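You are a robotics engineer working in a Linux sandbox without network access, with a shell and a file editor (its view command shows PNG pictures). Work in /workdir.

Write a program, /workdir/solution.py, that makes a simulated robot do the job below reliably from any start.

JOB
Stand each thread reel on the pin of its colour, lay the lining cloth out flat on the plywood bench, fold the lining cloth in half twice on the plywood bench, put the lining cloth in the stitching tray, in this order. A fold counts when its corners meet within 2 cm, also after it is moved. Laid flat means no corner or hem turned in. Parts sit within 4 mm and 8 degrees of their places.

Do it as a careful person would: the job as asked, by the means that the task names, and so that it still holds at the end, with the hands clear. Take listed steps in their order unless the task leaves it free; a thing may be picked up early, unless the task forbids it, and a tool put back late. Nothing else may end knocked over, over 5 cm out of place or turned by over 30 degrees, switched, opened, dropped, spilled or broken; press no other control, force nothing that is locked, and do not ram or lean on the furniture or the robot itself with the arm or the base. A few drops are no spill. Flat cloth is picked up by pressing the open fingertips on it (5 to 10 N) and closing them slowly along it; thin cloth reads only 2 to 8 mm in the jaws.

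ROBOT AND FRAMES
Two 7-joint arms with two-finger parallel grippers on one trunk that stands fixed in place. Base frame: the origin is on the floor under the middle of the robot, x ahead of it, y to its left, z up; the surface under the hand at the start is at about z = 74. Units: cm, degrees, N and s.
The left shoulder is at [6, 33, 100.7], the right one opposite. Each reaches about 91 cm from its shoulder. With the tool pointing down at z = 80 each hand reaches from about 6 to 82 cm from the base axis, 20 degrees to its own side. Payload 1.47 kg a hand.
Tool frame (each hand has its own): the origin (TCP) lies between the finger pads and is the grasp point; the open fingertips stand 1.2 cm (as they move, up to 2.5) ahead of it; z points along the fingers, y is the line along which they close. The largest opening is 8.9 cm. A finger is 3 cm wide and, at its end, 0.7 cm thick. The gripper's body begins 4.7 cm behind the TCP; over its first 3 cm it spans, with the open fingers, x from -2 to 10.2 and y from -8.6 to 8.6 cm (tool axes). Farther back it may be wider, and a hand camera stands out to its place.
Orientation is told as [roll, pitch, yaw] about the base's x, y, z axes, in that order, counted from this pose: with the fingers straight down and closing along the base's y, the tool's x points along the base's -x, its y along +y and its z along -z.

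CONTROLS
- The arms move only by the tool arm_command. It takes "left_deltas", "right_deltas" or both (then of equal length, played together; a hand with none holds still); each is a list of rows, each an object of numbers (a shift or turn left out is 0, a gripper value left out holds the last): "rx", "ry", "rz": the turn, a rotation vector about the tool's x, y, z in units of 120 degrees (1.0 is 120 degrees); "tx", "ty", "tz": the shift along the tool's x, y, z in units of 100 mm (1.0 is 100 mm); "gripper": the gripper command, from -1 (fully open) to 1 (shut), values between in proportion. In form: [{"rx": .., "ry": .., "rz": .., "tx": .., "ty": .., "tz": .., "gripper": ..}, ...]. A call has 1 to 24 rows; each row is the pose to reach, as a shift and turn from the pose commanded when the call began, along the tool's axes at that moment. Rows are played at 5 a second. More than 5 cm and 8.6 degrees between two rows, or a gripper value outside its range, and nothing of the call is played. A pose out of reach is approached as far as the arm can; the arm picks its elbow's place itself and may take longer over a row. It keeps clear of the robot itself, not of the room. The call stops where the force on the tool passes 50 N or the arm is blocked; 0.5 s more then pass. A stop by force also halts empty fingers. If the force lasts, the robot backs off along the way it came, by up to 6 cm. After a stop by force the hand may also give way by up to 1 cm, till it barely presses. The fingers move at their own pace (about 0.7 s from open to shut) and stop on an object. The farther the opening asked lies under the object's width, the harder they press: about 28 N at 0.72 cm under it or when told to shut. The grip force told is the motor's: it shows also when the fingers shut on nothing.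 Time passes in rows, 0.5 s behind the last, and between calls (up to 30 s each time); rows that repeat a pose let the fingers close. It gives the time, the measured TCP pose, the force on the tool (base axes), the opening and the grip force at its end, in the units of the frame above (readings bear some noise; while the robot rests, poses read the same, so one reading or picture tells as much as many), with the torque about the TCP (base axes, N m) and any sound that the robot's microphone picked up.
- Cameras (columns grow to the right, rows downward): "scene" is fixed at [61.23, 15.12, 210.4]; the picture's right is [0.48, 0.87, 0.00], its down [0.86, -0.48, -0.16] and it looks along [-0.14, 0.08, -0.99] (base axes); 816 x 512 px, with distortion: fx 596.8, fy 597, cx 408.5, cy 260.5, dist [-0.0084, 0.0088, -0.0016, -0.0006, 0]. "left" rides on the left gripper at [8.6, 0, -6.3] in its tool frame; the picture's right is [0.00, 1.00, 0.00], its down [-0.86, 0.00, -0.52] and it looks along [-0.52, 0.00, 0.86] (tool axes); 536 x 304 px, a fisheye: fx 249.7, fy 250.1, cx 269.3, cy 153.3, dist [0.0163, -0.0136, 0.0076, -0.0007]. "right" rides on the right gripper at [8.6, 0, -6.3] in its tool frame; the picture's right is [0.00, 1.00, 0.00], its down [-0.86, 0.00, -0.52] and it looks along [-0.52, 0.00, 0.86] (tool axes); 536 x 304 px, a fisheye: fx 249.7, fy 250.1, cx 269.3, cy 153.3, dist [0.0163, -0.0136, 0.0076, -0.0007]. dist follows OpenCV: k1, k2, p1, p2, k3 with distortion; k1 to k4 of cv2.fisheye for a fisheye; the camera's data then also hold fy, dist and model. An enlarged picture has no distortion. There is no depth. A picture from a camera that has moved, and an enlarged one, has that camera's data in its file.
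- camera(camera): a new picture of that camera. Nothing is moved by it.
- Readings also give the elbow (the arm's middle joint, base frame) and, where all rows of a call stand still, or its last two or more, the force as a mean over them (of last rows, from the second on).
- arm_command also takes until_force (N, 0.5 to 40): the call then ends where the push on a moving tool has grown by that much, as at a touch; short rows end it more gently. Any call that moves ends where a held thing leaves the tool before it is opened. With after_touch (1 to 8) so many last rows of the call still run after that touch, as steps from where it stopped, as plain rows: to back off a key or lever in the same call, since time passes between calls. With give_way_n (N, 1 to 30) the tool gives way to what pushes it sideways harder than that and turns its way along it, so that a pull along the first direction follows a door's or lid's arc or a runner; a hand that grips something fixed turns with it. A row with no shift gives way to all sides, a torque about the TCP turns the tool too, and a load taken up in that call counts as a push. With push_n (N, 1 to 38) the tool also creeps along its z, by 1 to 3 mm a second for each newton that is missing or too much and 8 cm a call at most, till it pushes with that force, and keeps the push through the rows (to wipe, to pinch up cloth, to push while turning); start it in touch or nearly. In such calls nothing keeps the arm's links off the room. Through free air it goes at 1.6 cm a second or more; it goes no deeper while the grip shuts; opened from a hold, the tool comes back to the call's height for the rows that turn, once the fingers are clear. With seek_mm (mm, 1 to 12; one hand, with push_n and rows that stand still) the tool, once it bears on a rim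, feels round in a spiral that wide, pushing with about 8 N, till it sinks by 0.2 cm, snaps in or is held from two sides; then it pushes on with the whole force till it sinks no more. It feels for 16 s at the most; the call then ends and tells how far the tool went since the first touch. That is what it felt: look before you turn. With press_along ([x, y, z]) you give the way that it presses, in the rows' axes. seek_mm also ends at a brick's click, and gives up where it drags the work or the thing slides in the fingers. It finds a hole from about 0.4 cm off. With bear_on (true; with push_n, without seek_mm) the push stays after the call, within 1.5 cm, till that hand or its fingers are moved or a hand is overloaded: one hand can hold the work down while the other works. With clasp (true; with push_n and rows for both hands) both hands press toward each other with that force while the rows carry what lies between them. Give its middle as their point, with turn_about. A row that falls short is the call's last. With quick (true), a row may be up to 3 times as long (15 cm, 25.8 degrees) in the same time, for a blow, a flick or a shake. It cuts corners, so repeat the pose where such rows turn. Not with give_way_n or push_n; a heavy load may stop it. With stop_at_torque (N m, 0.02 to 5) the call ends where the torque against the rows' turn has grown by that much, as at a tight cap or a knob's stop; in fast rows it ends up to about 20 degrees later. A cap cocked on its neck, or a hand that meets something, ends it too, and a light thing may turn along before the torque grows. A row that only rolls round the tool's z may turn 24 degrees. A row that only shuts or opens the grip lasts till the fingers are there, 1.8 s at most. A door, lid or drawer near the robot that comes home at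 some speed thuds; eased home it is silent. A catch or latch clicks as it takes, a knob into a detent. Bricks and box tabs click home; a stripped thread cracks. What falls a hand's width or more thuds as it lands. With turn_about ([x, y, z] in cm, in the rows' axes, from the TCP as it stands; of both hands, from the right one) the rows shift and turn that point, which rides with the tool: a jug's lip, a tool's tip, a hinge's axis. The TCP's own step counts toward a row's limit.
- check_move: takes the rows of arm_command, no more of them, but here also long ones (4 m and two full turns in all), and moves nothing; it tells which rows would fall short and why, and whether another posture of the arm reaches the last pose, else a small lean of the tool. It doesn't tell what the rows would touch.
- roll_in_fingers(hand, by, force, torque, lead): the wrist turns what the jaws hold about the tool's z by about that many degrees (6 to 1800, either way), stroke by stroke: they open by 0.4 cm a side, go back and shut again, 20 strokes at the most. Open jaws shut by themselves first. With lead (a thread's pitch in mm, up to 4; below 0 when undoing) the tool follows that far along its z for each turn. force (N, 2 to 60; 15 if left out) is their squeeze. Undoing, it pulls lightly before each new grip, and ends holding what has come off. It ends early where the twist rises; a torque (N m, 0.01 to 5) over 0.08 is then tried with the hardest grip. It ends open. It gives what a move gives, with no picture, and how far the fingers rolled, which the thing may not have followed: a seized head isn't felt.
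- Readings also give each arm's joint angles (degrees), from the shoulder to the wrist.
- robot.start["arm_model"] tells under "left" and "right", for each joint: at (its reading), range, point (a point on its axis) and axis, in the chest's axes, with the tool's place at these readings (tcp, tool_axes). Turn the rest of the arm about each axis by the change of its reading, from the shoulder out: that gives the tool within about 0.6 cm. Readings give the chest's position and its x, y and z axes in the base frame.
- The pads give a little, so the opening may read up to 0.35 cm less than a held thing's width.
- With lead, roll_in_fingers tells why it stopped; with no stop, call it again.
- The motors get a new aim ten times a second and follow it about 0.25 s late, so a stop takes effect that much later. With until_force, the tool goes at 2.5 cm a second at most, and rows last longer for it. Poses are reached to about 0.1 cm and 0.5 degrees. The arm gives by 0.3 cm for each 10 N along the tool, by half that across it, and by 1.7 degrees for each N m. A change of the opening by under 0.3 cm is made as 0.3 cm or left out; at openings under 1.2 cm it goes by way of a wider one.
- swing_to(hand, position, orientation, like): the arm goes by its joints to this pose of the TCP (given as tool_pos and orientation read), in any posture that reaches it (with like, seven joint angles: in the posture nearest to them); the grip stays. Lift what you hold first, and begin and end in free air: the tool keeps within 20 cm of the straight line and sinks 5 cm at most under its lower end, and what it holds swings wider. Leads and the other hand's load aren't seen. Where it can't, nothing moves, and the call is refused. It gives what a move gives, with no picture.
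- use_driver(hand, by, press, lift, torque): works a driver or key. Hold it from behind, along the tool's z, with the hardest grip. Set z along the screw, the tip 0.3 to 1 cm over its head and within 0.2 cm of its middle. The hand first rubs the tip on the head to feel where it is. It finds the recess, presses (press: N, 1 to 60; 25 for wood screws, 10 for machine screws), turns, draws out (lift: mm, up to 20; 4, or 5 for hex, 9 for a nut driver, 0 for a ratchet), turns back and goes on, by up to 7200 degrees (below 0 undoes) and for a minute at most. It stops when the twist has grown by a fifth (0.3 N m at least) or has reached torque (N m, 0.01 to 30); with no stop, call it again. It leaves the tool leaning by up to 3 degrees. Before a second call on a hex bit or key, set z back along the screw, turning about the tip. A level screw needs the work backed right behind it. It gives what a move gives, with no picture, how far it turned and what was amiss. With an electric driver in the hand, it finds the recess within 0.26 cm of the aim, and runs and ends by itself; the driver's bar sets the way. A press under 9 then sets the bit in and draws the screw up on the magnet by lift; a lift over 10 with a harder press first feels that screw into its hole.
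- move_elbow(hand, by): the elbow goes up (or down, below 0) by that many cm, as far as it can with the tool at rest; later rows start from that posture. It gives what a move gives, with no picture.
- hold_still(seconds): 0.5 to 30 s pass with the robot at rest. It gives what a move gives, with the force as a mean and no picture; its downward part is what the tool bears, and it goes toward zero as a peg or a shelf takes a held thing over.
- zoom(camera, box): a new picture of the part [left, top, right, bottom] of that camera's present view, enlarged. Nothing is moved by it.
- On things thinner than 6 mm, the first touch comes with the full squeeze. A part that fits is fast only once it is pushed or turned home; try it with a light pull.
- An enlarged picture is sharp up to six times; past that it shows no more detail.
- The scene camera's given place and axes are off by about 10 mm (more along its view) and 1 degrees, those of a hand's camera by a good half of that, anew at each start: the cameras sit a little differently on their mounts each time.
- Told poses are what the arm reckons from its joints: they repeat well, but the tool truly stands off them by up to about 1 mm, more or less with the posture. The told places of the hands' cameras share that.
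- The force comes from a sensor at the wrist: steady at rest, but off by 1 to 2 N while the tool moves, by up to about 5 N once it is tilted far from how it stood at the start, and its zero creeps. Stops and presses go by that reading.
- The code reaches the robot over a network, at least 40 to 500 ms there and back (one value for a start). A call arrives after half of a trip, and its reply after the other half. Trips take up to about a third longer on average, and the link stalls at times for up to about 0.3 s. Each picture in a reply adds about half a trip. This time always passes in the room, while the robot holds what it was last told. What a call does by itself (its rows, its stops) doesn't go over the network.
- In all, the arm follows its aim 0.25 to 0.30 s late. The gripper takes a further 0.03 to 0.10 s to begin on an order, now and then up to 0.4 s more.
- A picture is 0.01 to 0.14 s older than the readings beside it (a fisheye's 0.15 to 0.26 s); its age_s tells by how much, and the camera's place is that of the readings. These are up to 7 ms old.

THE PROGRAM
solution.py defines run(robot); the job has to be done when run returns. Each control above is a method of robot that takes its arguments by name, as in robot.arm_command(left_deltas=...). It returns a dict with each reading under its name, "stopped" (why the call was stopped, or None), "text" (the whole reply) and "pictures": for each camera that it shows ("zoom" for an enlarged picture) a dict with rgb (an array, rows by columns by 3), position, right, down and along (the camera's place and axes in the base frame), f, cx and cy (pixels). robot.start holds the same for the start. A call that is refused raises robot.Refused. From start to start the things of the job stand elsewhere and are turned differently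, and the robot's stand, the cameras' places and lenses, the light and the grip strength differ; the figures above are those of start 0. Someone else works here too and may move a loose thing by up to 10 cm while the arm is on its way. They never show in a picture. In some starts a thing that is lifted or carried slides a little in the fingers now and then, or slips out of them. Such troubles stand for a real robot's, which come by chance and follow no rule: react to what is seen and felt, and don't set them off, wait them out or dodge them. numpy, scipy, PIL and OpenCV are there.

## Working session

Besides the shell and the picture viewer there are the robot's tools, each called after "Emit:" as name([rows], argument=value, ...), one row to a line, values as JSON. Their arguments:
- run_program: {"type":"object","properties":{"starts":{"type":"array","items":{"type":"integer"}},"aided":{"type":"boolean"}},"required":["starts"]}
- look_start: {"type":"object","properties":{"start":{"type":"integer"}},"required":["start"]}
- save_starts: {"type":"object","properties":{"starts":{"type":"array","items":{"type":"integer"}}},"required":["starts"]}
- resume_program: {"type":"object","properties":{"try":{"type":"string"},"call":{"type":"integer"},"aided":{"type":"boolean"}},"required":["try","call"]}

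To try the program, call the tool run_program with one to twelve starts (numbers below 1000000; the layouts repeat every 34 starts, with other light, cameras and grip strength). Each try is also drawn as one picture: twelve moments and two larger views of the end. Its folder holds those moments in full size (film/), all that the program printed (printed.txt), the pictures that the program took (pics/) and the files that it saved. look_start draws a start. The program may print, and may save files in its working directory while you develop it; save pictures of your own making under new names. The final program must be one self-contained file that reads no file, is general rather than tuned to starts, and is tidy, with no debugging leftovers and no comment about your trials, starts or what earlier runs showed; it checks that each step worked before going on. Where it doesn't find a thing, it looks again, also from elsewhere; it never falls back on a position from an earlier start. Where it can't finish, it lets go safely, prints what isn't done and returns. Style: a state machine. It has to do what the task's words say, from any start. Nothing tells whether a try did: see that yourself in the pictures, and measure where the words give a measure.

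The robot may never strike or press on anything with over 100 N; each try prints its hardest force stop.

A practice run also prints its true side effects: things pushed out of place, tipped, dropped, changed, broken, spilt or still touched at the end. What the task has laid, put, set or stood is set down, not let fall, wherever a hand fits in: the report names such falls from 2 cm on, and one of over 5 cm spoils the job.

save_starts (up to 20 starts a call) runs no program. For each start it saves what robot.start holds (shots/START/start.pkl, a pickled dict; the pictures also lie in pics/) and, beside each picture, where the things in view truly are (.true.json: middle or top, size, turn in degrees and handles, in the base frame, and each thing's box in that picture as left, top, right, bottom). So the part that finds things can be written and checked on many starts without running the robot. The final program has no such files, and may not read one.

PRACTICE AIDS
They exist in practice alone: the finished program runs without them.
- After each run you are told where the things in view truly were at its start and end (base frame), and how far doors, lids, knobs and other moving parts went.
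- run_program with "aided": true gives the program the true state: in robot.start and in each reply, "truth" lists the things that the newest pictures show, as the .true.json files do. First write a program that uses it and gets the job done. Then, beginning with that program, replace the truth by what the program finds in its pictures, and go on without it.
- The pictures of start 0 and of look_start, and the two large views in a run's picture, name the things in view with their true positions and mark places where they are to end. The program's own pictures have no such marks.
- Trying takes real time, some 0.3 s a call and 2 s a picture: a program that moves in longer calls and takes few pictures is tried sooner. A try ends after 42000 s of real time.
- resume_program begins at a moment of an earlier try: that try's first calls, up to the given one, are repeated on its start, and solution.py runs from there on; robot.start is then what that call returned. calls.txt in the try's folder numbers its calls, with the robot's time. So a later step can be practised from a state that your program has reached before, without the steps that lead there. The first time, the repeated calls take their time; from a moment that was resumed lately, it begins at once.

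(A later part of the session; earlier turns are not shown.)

```bash
cd /workdir; ls; wc -l src/*.py solution.py; cat src/h_cloth.py
```

```text
__pycache__
build.sh
dev
exp
old
pics
runs
shots
solution.py
src
start0
tmp
    71 src/a_head.py
   222 src/b_arm.py
   274 src/c_body.py
   143 src/d_view.py
   232 src/e_find.py
   150 src/e_outline.py
   240 src/f_world.py
   384 src/g_reels.py
   416 src/h_cloth.py
    38 src/z_main.py
  2286 solution.py
  4456 total


# ---------------------------------------------------------------- states: the cloth

PINCH_OPENING = 5.5
ARM_GIVE = 0.03  # cm for each newton
LAYER = 0.1  # cm of pressed cloth
P = dict(opening=(5.0, 6.0), force=(8.0, 11.0), lean=(20.0, 20.0), drag=(1.0, 1.0), inset=(2.0, 2.0),
         depth=3.0, even=False, lift=(5.8, 4.6), heap=(4.0, 5.5), laydrag=4.0, letforce=3.0, spread=3.0, carryforce=9.0)


@dataclass(frozen=True)
class Pinch:
    """Both fingers pressed on the cloth, to meet at a spot. One stays on the spot while the other
    sweeps toward it, or both move evenly."""
    spot: np.ndarray
    sweep: np.ndarray
    opening: float
    force: float = 8.0
    layers: int = 1
    even: bool = False

    def pose(self, turn, opening, z):
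        if self.even:
            return turn.touching(at(self.spot, z + LAYER * (self.layers - 1)), opening)
        tip = math.degrees(math.asin(LAYER * (self.layers - 1) / (opening + 1.4)))
        return turn.leaning(tip * self.sweep).touching(at(self.spot - opening / 2 * self.sweep, z), opening)


class ClothStates:
    """The states that lay the cloth out, fold it and put it in the tray."""

    def begin_cloth(self):
        self.place.heap = []
        self.fallback = self.recover_cloth
        return self.look_at_cloth

    def look_at_cloth(self):
        """Tells from the cloth's outline how far the job has come, and so what is next."""
        last, self.cloth = self.cloth, self.place.cloth_outline()
        folds = self.folds_seen()
        self.folds = folds if folds is not None and folds <= self.folds_tried else None
        if self.folds is None:
            self.folds_tried = 0
            self.tries["stuck"] = self.tries["stuck"] + 1 if last and abs(self.cloth.area / last.area - 1) < 0.04 else 0
            return self.smooth_cloth if self.nearly_flat() and not self.smoothed else self.lift_cloth
        if self.folds < 2:
            return self.fold_cloth if self.folds or self.smoothed else self.smooth_cloth
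        return None if self.place.in_tray(self.cloth.rim) else self.carry_cloth

    def folds_seen(self):
        """How often the cloth is neatly folded, 0 if it lies flat; None if it is neither."""
        sides = self.cloth.sides
        for halved in itertools.product((0, 1), (0, 1)):
            folds = sum(halved)
            wanted = np.tile(np.divide(CLOTH_SIDES, np.exp2(halved)), 2)
            off = min(np.abs(np.roll(sides, k) - wanted).max() for k in (0, 1))
            if max(off, self.cloth.unevenness) < (1.1, 2.0, 2.5)[folds]:
                return folds
        return None

    def nearly_flat(self):
        return self.cloth.area > 0.86 * np.prod(CLOTH_SIDES) and self.cloth.unevenness < 4.0

    def cloth_routes(self, options, **how):
        if not all(options.values()):
            return []
        if len(options) == 1:
            how["other"] = self.place.parking(OTHER[next(iter(options))]).postures
        return self.body.routes_together(options, PINCH_OPENING, self.place.blocks(), **how)

    def pinch_options(self, hand, pinches, outboard, onward):
        """The ways to take one of some pinches and go on, best with the camera outboard; onward
        yields costs and further poses for a pinch and a turn of the tool."""
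        grips = []
        for (rank, pinch), side, tilt in itertools.product(enumerate(pinches), (90, -90), (0, 7, -7, 16, -16, 28, -28, 42)):
            turn = self.body.arm[hand].unwound(Pose.tilted(at(pinch.spot, BENCH_Z), bearing(pinch.sweep) + side, tilt))
            grip = pinch.pose(turn, pinch.opening, BENCH_Z)
            cost = abs(tilt) + 40 * rank + 10 * (way(turn.heading) @ outboard < 0)
            grips.append((cost, [grip.at_height(TRAVEL_Z), grip], (pinch, turn)))
        clear = [route.keys for route in self.body.routes(hand, grips, PINCH_OPENING, self.place.blocks()) if route.room > 0]
        grips = sorted((grip for grip in grips if any(grip[1] is keys for keys in clear)), key=lambda grip: grip[0])
        return [(cost + more, keys + poses, note) for cost, keys, note in grips[:9] for more, poses in onward(*note)]

    def approach(self, routes):
        for hand in set(HANDS) - {route.hand for route in routes}:
            self.place.park(hand)
        for route in sorted(routes, key=lambda route: -route.keys[0].pos[0]):
            self.place.go(route)
        self.body.move({**{route.hand: route.keys[1].raised(7.0) for route in routes},
                        "open": {route.hand: route.note[0].opening for route in routes}})

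    def press(self, grips, shut=False):
        """Puts the fingers down on the cloth. grips: for each hand a pinch and the turn of the tool.
        Returns the height to which each hand has to go for its force."""
        body = self.body

        def poses(z, short=0.0):
            return {hand: pinch.pose(turn, pinch.opening * (not shut), z).shifted(short * pinch.sweep * (not pinch.even))
                    for hand, (pinch, turn) in grips.items()}

        free = {hand: body.force(hand)[2] for hand in grips}
        body.move({**poses(BENCH_Z + 1.8, 1.0), "speed": 10.0,
                   "open": {hand: pinch.opening * (not shut) for hand, (pinch, _) in grips.items()}},
                  {**poses(BENCH_Z + 0.5), "speed": 5.0}, {**poses(BENCH_Z), "speed": 3.0})
        return {hand: BENCH_Z + 1.3 * ARM_GIVE * np.clip(body.force(hand)[2] - free[hand] - pinch.force, -10.0, 10.0 * (shut or pinch.even))
                for hand, (pinch, _) in grips.items()}

    def pinch(self, grips):
        """Presses the open fingers on the cloth, shuts them along the bench and lifts a little."""
        body, tracks = self.body, {}
        for hand, z in self.press(grips).items():
            pinch, turn = grips[hand]
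            openings = [pinch.opening, *np.linspace(pinch.opening, 0.0, 11), 0.0, 0.0]
            tracks[hand] = [(pinch.pose(turn, opening, z if opening > 0.3 else BENCH_Z + 0.1), opening) for opening in openings]
        self.holding = {**self.holding, **grips}
        body.check(body.play(tracks))
        for angle in (25.0, -35.0):
            jammed = {hand: grip for hand, grip in grips.items() if body.opening(hand) > 0.35 + 2 * LAYER * grip[0].layers}
            if jammed:
                shut = {hand: pinch.pose(turn, 0.0, BENCH_Z + 0.1) for hand, (pinch, turn) in jammed.items()}
                tipped = {hand: pinch.pose(turn.leaning(angle * pinch.sweep), 2.0, BENCH_Z + 0.1) for hand, (pinch, turn) in jammed.items()}
                body.move({"open": dict.fromkeys(jammed, 2.0)}, tipped, {"open": dict.fromkeys(jammed, 0.0)}, shut)
        self.note_holds()

    def note_holds(self):
        self.holding = {hand: grip for hand, grip in self.holding.items() if self.body.opening(hand) > 0.05}

    def spread(self, grips):
        """Presses the shut fingers on the cloth, opens them along the bench and takes them up."""
        tracks = {}
        for hand, z in self.press(grips, shut=True).items():
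            pinch, turn = grips[hand]
            steps = [(opening, z) for opening in np.linspace(0.0, pinch.opening, 8)]
            steps += [(pinch.opening, height) for height in (z, z + 1.0, *np.linspace(z + 4.0, TRAVEL_Z - 2.0, 4))]
            tracks[hand] = [(pinch.pose(turn, opening, height), opening) for opening, height in steps]
        self.holding = {}
        self.body.check(self.body.play(tracks))

    # Laying it out.

    def places_to_lay(self, width, front=28.0):
        """Frames for the cloth's near edge on the bare bench, the best first."""
        place = self.place
        depth = CLOTH_SIDES[int(width < np.mean(CLOTH_SIDES))]
        shape = Grid((0.0, -0.5), (1.01, 0.51), 1 / 16).points(0.0)[..., :2].reshape(-1, 2) * [depth, width]
        frames = [Frame(place.corner + [ahead, aside], turn) for ahead in (3.0, 5.5, 8.0, 11.0)
                  for aside in np.arange(45.0, 95.0) for turn in range(-20, 21, 4)]
        blocks = [block(place.tray.centre, TRAY_HALF, yaw=place.tray.yaw, rounding=1.0), *place.board_blocks()]
        points = np.array([frame.place(shape) for frame in frames])
        free = gaps(at(points, BENCH_Z - 30.0), blocks).min(1)
        nearest = points[..., 0].min(1)
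        cost = (4 * np.maximum(2.5 - free, 0) - 0.3 * np.minimum(free, 6.0) + 6 * np.maximum(place.corner[0] + 2.5 - nearest, 0)
                + 0.3 * np.abs(nearest - front) + np.array([abs(f.yaw) / 5 + abs(f.centre[1]) / 10 for f in frames]))
        best = []
        for k in np.argsort(cost)[:400]:
            if all(length(frames[k].centre - f.centre) + abs(frames[k].yaw - f.yaw) / 4 > 2.4 for f in best):
                best.append(frames[k])
        return best[:14]

    def lift_routes(self, tips):
        """Routes on which hands take tips of the cloth and hold it up between them, ready to be stretched."""
        points = {hand: tip.point for hand, tip in tips.items()}
        middle = self.cloth.rim.mean(0)
        chords = {hand: points.get(OTHER[hand], middle) - points[hand] for hand in tips}
        width = np.clip(length(chords["left"]) - 5.0, 17.0, 30.0) if len(tips) == 2 else 0.0
        hang = self.places_to_lay(CLOTH_SIDES[0])[0].place([26.0, 0.0])
        self.depth, opening = P["lift" if self.cloth.area > 0.6 * np.prod(CLOTH_SIDES) else "heap"]
        options = {}
        for hand, tip in tips.items():
            toward = 1 if (tip.ways[0] - tip.ways[1]) @ chords[hand] > 0 else -1
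            along = tip.ways[toward < 0]
            swing = wrap(-90 * SIDE[hand] - bearing(chords[hand])) + wrap(bearing(chords[hand]) - bearing(along))
            end = hang + [0.0, SIDE[hand] * width / 2]
            turned = width / 2 * unit(unit(-chords[hand]) + [0.0, SIDE[hand]])
            midway = (np.mean(list(points.values()), 0) + hang) / 2 + turned

            def onward(pinch, turn, arm=self.body.arm[hand], swing=swing * (width > 0), midway=midway, end=end):
                for lean in (0.0, 25.0):
                    yield lean / 5, [turn.touching(at(pinch.spot, BENCH_Z + 9.0)),
                                     arm.reaching(at(midway, 102.0), turn.heading + swing / 2, lean * way(arm.outward(midway))),
                                     arm.reaching(at(end, 122.0), turn.heading + swing, lean * way(arm.outward(end)))]

            inward = toward * across(along)
            pinches = [Pinch(tip.point + (2.0 + skew / 25) * along + self.depth * inward, way(skew) @ [inward, along], opening)
                       for skew in (0.0, 40.0)]
            options[hand] = self.pinch_options(hand, pinches, -along, onward)
        return self.cloth_routes(options)

    def lift_choices(self):
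        """Yields lists of ways to take the cloth, the best first: by two tips, or else by one."""
        cloth = self.cloth
        pairs = [pair for pair in itertools.combinations(cloth.tips, 2) if length(pair[0].point - pair[1].point) > 17]
        pairs.sort(key=lambda pair: -cloth.worth(*pair))
        stuck = self.tries["stuck"] % 3
        for pair in pairs[stuck:8] if stuck < 2 or cloth.area > 0.85 * np.prod(CLOTH_SIDES) else []:
            yield [dict(zip(HANDS, pair)), dict(zip(HANDS, pair[::-1]))]
        for tip in sorted(cloth.tips, key=lambda tip: -tip.quality):
            yield [{hand: tip} for hand in HANDS]

    def lift_cloth(self):
        """Takes the cloth by what look like the ends of an edge, holds it up and stretches it."""
        body = self.body
        plans = (list(filter(None, map(self.lift_routes, ways))) for ways in self.lift_choices())
        routes = min(next(filter(None, plans), [[]]), key=total_price)
        if not routes:
            raise Setback("no hand can take the lining cloth")
        self.smoothed = False
        self.approach(routes)
        self.pinch({route.hand: route.note for route in routes})
        missed = {r.hand: (replace(r.note[0], spot=r.note[0].spot + 2.0 * r.note[0].sweep), r.note[1])
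                  for r in routes if r.hand not in self.holding}
        if missed:
            self.pinch(missed)
        if len(self.holding) < len(routes):
            raise Setback("the lining cloth is not in the fingers")
        body.move(*[{route.hand: route.keys[k] for route in routes} for k in (2, 3, 4)])
        if len(routes) == 2:
            spare = (np.hypot(*CLOTH_SIDES) - 6.0 - length(routes[0].keys[4].tips - routes[1].keys[4].tips)) / 2
            body.attempt({r.hand: r.keys[4].shifted([0.0, SIDE[r.hand] * spare]) for r in routes}, speed=2.5,
                         until_force=2.5)
        return self.lay_cloth

    def lay_routes(self, frame, width, away):
        """Routes to trail the hanging cloth out in a frame, toward the robot or away from it."""
        span = CLOTH_SIDES[int(width + 4.0 < np.mean(CLOTH_SIDES))]
        hang, back = span - self.depth + 3.0 * (width < 28.0), frame.axes[0] * (-1 if away else 1)
        options = {}
        for hand, (pinch, _) in self.holding.items():
            arm, here = self.body.arm[hand], self.body.pose(hand)
            spot = frame.place([span - self.depth if away else self.depth, SIDE[hand] * width / 2])
            heading = here.heading + wrap(2 * (frame.yaw + 90 - here.heading)) / 2
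            letting = Pinch(spot, back, pinch.opening + 1.5, P["letforce"])
            options[hand] = []
            for tilt, tip, lean in itertools.product((0, 14, -14, 28, -28), (0, -15), (0, 20, 40)):
                turn = Pose.tilted(here.pos, heading, tilt).leaning(tip * back)
                start = at(spot + (hang + P["laydrag"] + 2.0) * back, BENCH_Z + hang + 3.0)
                opened = letting.pose(turn, letting.opening, BENCH_Z)
                keys = [here, arm.reaching(start, heading, lean * back), turn.touching(at(spot + 4.0 * back, BENCH_Z + 3.5)),
                        opened, opened.at_height(TRAVEL_Z)]
                options[hand].append((abs(tilt) - 3 * tip + lean / 2, keys, (letting, turn)))
        return self.cloth_routes(options, onward=True)

    def lay_cloth(self):
        """Lowers the hanging cloth while drawing it along, so that it trails out on the bench; best
        to the side on which the pinched hem comes to lie in front of the fingers."""
        body = self.body
        self.note_holds()
        if not self.holding:
            return self.look_at_cloth
        for hand in set(HANDS) - set(self.holding):
            self.place.park(hand)
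        width = length(body.pose("left").tips - body.pose("right").tips) - 0.8 if len(self.holding) == 2 else 0.0
        away = sum(way(bearing(pinch.sweep) + body.pose(hand).heading - turn.heading)[0]
                   for hand, (pinch, turn) in self.holding.items()) < -0.5 and width > 28.0
        frames = self.places_to_lay(np.clip(width + 4.0, *CLOTH_SIDES))
        widths = sorted({min(width, side - 3.0) for side in CLOTH_SIDES}, reverse=True)
        ways = [(frame, widths[0], True) for frame in frames[:6] if away] + [(frame, w, False) for w in widths for frame in frames]
        routes = next(filter(None, itertools.starmap(self.lay_routes, ways)), None)
        if not routes:
            raise Setback("there is no way to lay the lining cloth down")
        out, low = ({route.hand: route.keys[k] for route in routes} for k in (1, 2))
        body.move({**out, "wait": 0.4}, low)
        self.spread({route.hand: route.note for route in routes})
        return self.look_at_cloth

    def smoothing(self):
        """For each corner that is short of its place, the pinch by which to spread it out."""
        cloth = self.cloth
        for corner, ahead, back in cloth.whole_corners():
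            near = cloth.rim[length(cloth.rim - corner).argmin()] - corner
            if length(near) > 0.6:
                inward = unit(max(near @ ahead, 0.3) * ahead + max(near @ back, 0.3) * back)
                opening = min(2 * length(near) + 4.0, MAX_OPENING)
                aside = 1.5 * (1 - 1.414 * (inward @ ahead)) * ahead if inward @ ahead < 0.707 else 1.5 * (1 - 1.414 * (inward @ back)) * back
                yield Pinch(corner + aside + opening * inward, inward, opening, P["spread"])

    def smooth_cloth(self):
        """Spreads the corners out: one finger holds the cloth while the other strokes it."""
        self.smoothed = True
        for pinch in sorted(self.smoothing(), key=lambda pinch: pinch.spot[1]):
            plans = [self.cloth_routes({hand: self.pinch_options(hand, [pinch], 0 * pinch.sweep, lambda pinch, turn: [
                (0.0, [pinch.pose(turn, 0.0, BENCH_Z)])])}) for hand in HANDS]
            for route in sorted(itertools.chain(*plans), key=lambda route: route.price)[:1]:
                self.place.park(OTHER[route.hand])
                self.place.go(route)
                self.spread({route.hand: route.note})
        return self.look_at_cloth

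    # Folding it.

    def trailing(self, hand, spot, back, turn, hang, drag, lean, z):
        """The poses to lower a hanging fold to a spot so that it trails out behind, and to leave it."""
        arm = self.body.arm[hand]
        poses = [arm.reaching(at(spot + run * back, z + height), turn.heading, turn.lean + share * lean * back)
                 for run, height, share in ((hang + drag + 1.5, hang + 1.5, 0.0), (3.0, 2.0, 1.0), (0.0, 0.0, 1.0))]
        opened = poses[-1].touching(at(spot - 1.0 * back, z), 3.5)
        return poses + [opened, opened.at_height(TRAVEL_Z)]

    def fold_routes(self, crease, hang, folds, swing, frame):
        """Routes for both hands to lift the cloth by the ends of a crease, swing it and lay it down in a frame."""
        plans = []
        middle, back = crease.mean(0), frame.axes[0]
        for hands in (HANDS, HANDS[::-1]):
            options = {}
            for hand, end in zip(hands, crease):
                outboard = unit(end - middle)
                pinch = Pinch(end - P["inset"][folds] * outboard, across(unit(crease[1] - crease[0])), P["opening"][folds], P["force"][folds], 2 ** folds, True)
                spot = frame.centre + Frame(np.zeros(2), swing).place(pinch.spot - middle)

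                def onward(pinch, turn, hand=hand, spot=spot):
                    up = self.body.arm[hand].reaching(at(pinch.spot, BENCH_Z + hang + 1.0), turn.heading, turn.lean)
                    for lean in (P["lean"][folds], 0.0, -15.0):
                        yield abs(lean - P["lean"][folds]), [up] + self.trailing(
                            hand, spot, back, turn.turned(swing, turn.pos), hang - 1.0, P["drag"][folds], lean, BENCH_Z + 0.5 * 2 ** folds)

                options[hand] = self.pinch_options(hand, [pinch], outboard, onward)
            plans.append(self.cloth_routes(options))
        return min(filter(None, plans), key=total_price, default=[])

    def plan_fold(self, corners, folds):
        """The price and the routes of the best next fold."""
        plans = [(math.inf, [])]
        sides = length(np.roll(corners, -1, 0) - corners)
        middles = (np.roll(corners, -1, 0) + corners) / 2
        home = self.places_to_lay(CLOTH_SIDES[0])[0].place([17.0, 0.0])
        for k in [np.argmax(sides[:2] + sides[2:])] if folds else (0, 1):
            crease, hang = middles[k::2], sides[k::2].mean() / 2
            for swing, sign in itertools.product((0.0, 35.0, -35.0), (1, -1)):
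                yaw = bearing(crease[1] - crease[0]) + swing + 90 * sign
                frame = Frame(home - (hang / 2 - 1.5) * way(yaw), yaw)
                if min(plan[0] for plan in plans) < abs(swing):
                    continue
                routes = self.fold_routes(crease, hang, folds, swing, frame)
                if routes:
                    half = length(crease[1] - crease[0]) / 2
                    laid = frame.place([(-1.5, -half), (hang - 1.5, -half), (hang - 1.5, half), (-1.5, half)])
                    then = getattr(self.carry_route(laid, way(yaw)), "price", 500) / 4 if folds else 0.0
                    plans.append((total_price(routes) + abs(swing) / 3 + then, routes))
        return min(plans, key=lambda plan: plan[0])

    def put_fold_down(self, routes):
        body = self.body
        *hung, low, down, opened, clear = ({route.hand: route.keys[k] for route in routes} for k in range(2, len(routes[0].keys)))
        body.move(*hung, {"wait": 0.4}, speed=14.0)
        body.move(low, {**down, "speed": 6.0}, speed=12.0)
        self.holding = {}
        body.move({**opened, "open": dict.fromkeys(opened, 3.5), "speed": 3.0, "wait": 0.2}, clear)
        return self.look_at_cloth

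    def fold_cloth(self):
        _, routes = self.plan_fold(self.cloth.corners, self.folds)
        if not routes:
            return self.lift_cloth
        self.approach(routes)
        self.pinch({route.hand: route.note for route in routes})
        if min(self.body.opening(hand) for hand in HANDS) < (0.1, 0.26)[self.folds]:
            self.spread({route.hand: (replace(route.note[0], force=4.0), route.note[1]) for route in routes})
            return self.look_at_cloth
        self.folds_tried, self.fold_way = self.folds + 1, unit((routes[0].keys[-5].tips - routes[0].keys[-3].tips)[:2])
        return self.put_fold_down(routes)

    # Putting it away.

    def carry_poses(self, hand, pinch, turn, span):
        """Yields costs and poses to lay the folded cloth, held at the middle of a side, in the tray."""
        arm, tray = self.body.arm[hand], self.place.tray
        hanging = span - P["depth"]
        for quarter, lean in itertools.product(range(4), (0.0, 20.0)):
            back = way(tray.yaw + 90 * quarter)
            swing = wrap(bearing(back) - bearing(pinch.sweep))
            spot = tray.place(TRAY_BAY) + (P["depth"] - span / 2) * back
            start = hanging + TRAY_BAY_HALF[quarter % 2] - span / 2 - 1.8
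            poses = [turn.touching(at(pinch.spot + 0.3 * hanging * pinch.sweep, BENCH_Z + 0.7 * hanging)),
                     arm.reaching(at(pinch.spot + 0.5 * hanging * pinch.sweep, 85.0 + hanging), turn.heading)]
            for run, z in ((start, 85.0 + hanging), (start, TRAY_FLOOR_Z + hanging + 1.5),
                           (3.0, TRAY_FLOOR_Z + 3.5), (0.0, TRAY_FLOOR_Z + 1.0)):
                poses.append(arm.reaching(at(spot + run * back, z), turn.heading + swing, lean * back * (run < start)))
            opened = poses[-1].touching(at(spot - 1.0 * back, TRAY_FLOOR_Z + 1.0), 3.5)
            cost = abs(swing) / 10 + 1.5 * length(np.subtract(poses[-1].lean, 8 * back)) + 4 * (quarter % 2 == 0)
            yield cost, poses + [opened, opened.at_height(TRAVEL_Z)]

    def carry_route(self, corners, back):
        """The best route for a hand to take the folded cloth by the middle of its last fold."""
        middles = (np.roll(corners, -1, 0) + corners) / 2
        k = np.argmin(middles @ back)
        inward, span = across(unit(corners[k - 3] - corners[k])), length(middles[k - 2] - middles[k])
        pinch = Pinch(middles[k] + P["depth"] * inward, inward, P["depth"] + 1.5, P["carryforce"], 4, P["even"])
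        plans = [self.cloth_routes({hand: self.pinch_options(hand, [pinch], 0 * inward, lambda *grip: self.carry_poses(hand, *grip, span))})
                 for hand in HANDS]
        return min(itertools.chain(*plans), key=lambda route: route.price, default=None)

    def carry_cloth(self):
        route = self.carry_route(self.cloth.corners, self.fold_way)
        if route is None:
            return self.lift_cloth
        self.approach([route])
        self.pinch({route.hand: route.note})
        if not self.holding:
            raise Setback("the lining cloth is not in the fingers")
        return self.put_fold_down([route])

    def recover_cloth(self):
        """After a setback: a hanging cloth is laid down, a low one let go; then hands up and another look."""
        body = self.body
        self.note_holds()
        self.tries["hanging"] += 1
        if any(body.pose(hand).pos[2] > TRAVEL_Z for hand in self.holding) and self.tries["hanging"] % 3:
            return self.lay_cloth
        if self.holding:
            body.attempt({hand: body.pose(hand).at_height(BENCH_Z + 4.0) for hand in self.holding}, until_force=8)
            body.attempt({"open": dict.fromkeys(self.holding, PINCH_OPENING), "wait": 0.4})
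            self.holding = {}
        for hand in HANDS:
            body.withdraw(hand, TRAVEL_Z, self.place.blocks())
        return self.look_at_cloth
```

```bash
cd /workdir; cat src/z_main.py; cat exp/dbg.py; cat exp/x3.py; cat exp/quick.py; cat build.sh
```

```text
# ---------------------------------------------------------------- the state machine

MOST_STATES, MOST_SETBACKS, MOST_SECONDS = 400, 40, 3000.0


class Job(ReelStates, ClothStates):
    """Each state does one step, checks it and returns the next state. A setback leads to the
    fallback state of the present part of the job."""

    def __init__(self, robot):
        self.body = Body(robot)
        self.place = Workplace(self.body)
        self.fallback = self.survey
        self.tries = Counter()
        self.colour = self.hand = self.tilt = self.spot = self.lying = None
        self.last_seen = at(self.place.corner + [25.0, 95.0], BENCH_Z)
        self.gripping, self.barred, self.fold_way, self.smoothed = False, [], None, False
        self.cloth, self.folds, self.folds_tried, self.holding = None, None, 0, {}

    def run(self):
        state = self.survey
        for _ in range(MOST_STATES):
            if not state or self.tries["setbacks"] > MOST_SETBACKS or self.body.readings["time_s"] > MOST_SECONDS:
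                break
            try:
                state = self.enter(state)
            except (Setback, self.body.robot.Refused):
                self.tries["setbacks"] += 1
                state = self.fallback

    def enter(self, state):
        return state()


def run(robot):
    Job(robot).run()


import time as _time, json as _json, traceback as _tb
np.set_printoptions(precision=2,suppress=True,linewidth=200)
_t0=_time.time()
_log=open('log.txt','w')
_n=[0]
LIMIT=[3300,900]
class _Watchdog(BaseException): pass
_states=[0]; _cloth=[0]
def log(*a): print(*a,file=_log,flush=True)
def truth(b,name): return [t for t in b.readings.get('truth',[]) if t['name']==name]
def cloth_truth(b):
    c=truth(b,'lining cloth')
    return c[0] if c else None
_jl=open('joints.jsonl','w')
_call=Body.call
def _logged(self,control,**a):
    if _time.time()-_t0>LIMIT[0] or _n[0]>LIMIT[1]:
        log('WATCHDOG'); raise _Watchdog()
    _n[0]+=1; before={h:self.joints(h) for h in HANDS}
    try: r=_call(self,control,**a)
    except self.robot.Refused as e:
        log(f'  #{_n[0]} REFUSED',e); raise
    _jl.write(_json.dumps({'n':_n[0],'control':control,'args':a,**{k:v for k,v in r.items() if k not in('pictures',)}})+'\n'); _jl.flush()
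    if control in('camera','zoom'):
        log(f"  #{_n[0]} {control} {a['camera']}")
        for p in r['pictures'].values(): p['n']=_n[0]
        return r
    s=f"  #{_n[0]} [{r.get('time_s',0):.1f}s real {_time.time()-_t0:.0f} cpu {_time.process_time():.0f}] {control[:5]} { {k:v for k,v in a.items() if isinstance(v,(int,float))} or ''}"
    for h in HANDS:
        if h+'_deltas' in a or a.get('hand')==h:
            p=self.pose(h); s+=f" {h[0].upper()} {p.pos} h{p.heading:.0f} l{np.round(p.lean)} w{self.opening(h)} F{self.force(h)}"
            if 'like' in a: s+=f" dq {np.abs(self.joints(h)-before[h]).max():.0f} off {np.abs(self.joints(h)-a['like']).max():.1f}"
    log(s)
    ex=[l for l in r['text'].split('\n') if not l.startswith(('left_','right_','chest','time_s','left joints','right joints','taken','stops so far','hardest'))]
    if ex: log('       ',' '.join(ex)[:260])
    c=cloth_truth(self)
    if c and _cloth[0] and control=='arm_command': log('      C',' '.join(','.join(map(str,p)) for p in c['own_corners']),c['lies_open'],c['top_z'])
    return r
Body.call=_logged
_enter=Job.enter
def _entered(self,state):
    _states[0]+=1
    if _states[0]>600 or _time.time()-_t0>LIMIT[0]:
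        log('WATCHDOG'); raise _Watchdog()
    log('STATE',state.__name__,*([self.colour,self.hand,self.tilt,self.spot] if 'reel' in state.__name__ else []))
    try: nxt=_enter(self,state)
    except (Setback,self.body.robot.Refused) as e:
        log('SETBACK',e); raise
    except Exception:
        log('CRASH',_tb.format_exc()); raise
    if state.__name__=='begin_cloth': _cloth[0]=1
    if state.__name__=='look_at_cloth':
        o=self.cloth; c=cloth_truth(self.body)
        log(f'  LOOK #{_n[0]} area {o.area:.0f} sides {o.sides} uneven {o.unevenness:.1f} folds {self.folds} way {self.fold_way} stuck {self.tries["stuck"]}',c and (c['lies_open'],c['own_corners']))
    if state.__name__ in('survey','begin_cloth'):
        p=self.place
        for c in p.cameras.values(): log('CAM',c.name,c.error)
        log('PLACE',p.corner,p.tray,p.board,p.standing)
        _json.dump({'cams':{c.name:[c.error.tolist(),c.wood.tolist()] for c in p.cameras.values()},'corner':p.corner.tolist(),'tray':[*p.tray.centre,p.tray.yaw],'board':p.board and [*p.board.centre,p.board.yaw]},open('calib.json','w'))
    if state.__name__=='find_reel': log('  LYING',self.lying,self.place.standing.get(self.colour))
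    if self.body.readings.get('truth') and 'reel' in state.__name__ and state.__name__ not in('choose_reel','plan_reel'):
        log('  TRUTH',[(*t['centre'],t['tilt']) for t in truth(self.body,'thread reel')])
    return nxt
Job.enter=_entered
_pinch=Job.pinch
def _pinched(self,grips):
    _pinch(self,grips)
    for h,(p,t) in grips.items(): log(f'  PINCH {h} spot {p.spot} in {bearing(p.sweep):.0f} layers {p.layers} ridge {p.even} open {p.opening} F {p.force} h{t.heading:.0f} lean {np.round(t.lean)} -> w {self.body.opening(h)}')
Job.pinch=_pinched
_spread=Job.spread
def _spreaded(self,grips):
    for h,(p,t) in grips.items(): log(f'  SPREAD {h} spot {p.spot} in {bearing(p.sweep):.0f} open {p.opening:.1f} F {p.force} h{t.heading:.0f} lean {np.round(t.lean)}')
    _spread(self,grips)
Job.spread=_spreaded
_run=run
def run(robot):
    try: _run(robot)
    except _Watchdog: print('WATCHDOG')

LIMIT[:]=[3300,1500]
_rng=np.random.default_rng()
def draw():
    c=lambda *a:float(_rng.choice(a))
    P.update(opening=(c(4.5,5.),c(5.,6.,7.)),force=(8.,c(10,14)),lean=(c(0,30),c(0,30)),drag=(c(0,1.5),c(0,1.5)),
             depth=c(2.5,3.5),even=bool(c(0,0,1)),carryforce=c(8,12),lift=[(5.8,4.6),(5.2,4.6),(6.3,4.8)][int(c(0,1,2))],
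             heap=[(4.,5.5),(5.2,4.6)][int(c(0,0,1))],laydrag=c(2,6),letforce=c(2,4),spread=c(2,5))
    log('PARAM',P)
draw()
_look=Job.look_at_cloth
def _look2(self):
    n=_look(self)
    if n is None: self.folds_tried,self.smoothed,n=0,False,self.lift_cloth
    draw()
    return n
_look2.__name__='look_at_cloth'
Job.look_at_cloth=_look2

# practice only: stand the loose reels aside instead of pinning them
def _choose(self):
    p=self.place
    for c in COLOURS:
        if self.tries[c]<8 and (c not in p.standing or p.standing[c][1]<p.board.centre[1]-5):
            self.colour=c; self.tries[c]+=1
            if c not in p.standing: return self.find_reel
            for tilt in GRIP_TILTS:
                if not self.reel_route('left',p.standing[c],tilt,REEL_OPENING): continue
                for x in (52,58,46,64,40):
                    s=at([x,p.board.centre[1]+10],79.6)
                    if min(length(s[:2]-t[:2]) for t in p.standing.values())>5 and self.reel_route('left',s,tilt,REEL_OPENING):
                        self.hand,self.tilt,self.spot='left',tilt,s; return self.take_reel
            return self.choose_reel
    return self.begin_cloth
_choose.__name__='choose_reel'
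Job.choose_reel=_choose
#!/bin/bash
cd /workdir; cat src/*.py "$@" > solution.py; python -c "import ast;ast.parse(open('/workdir/solution.py').read())"
```

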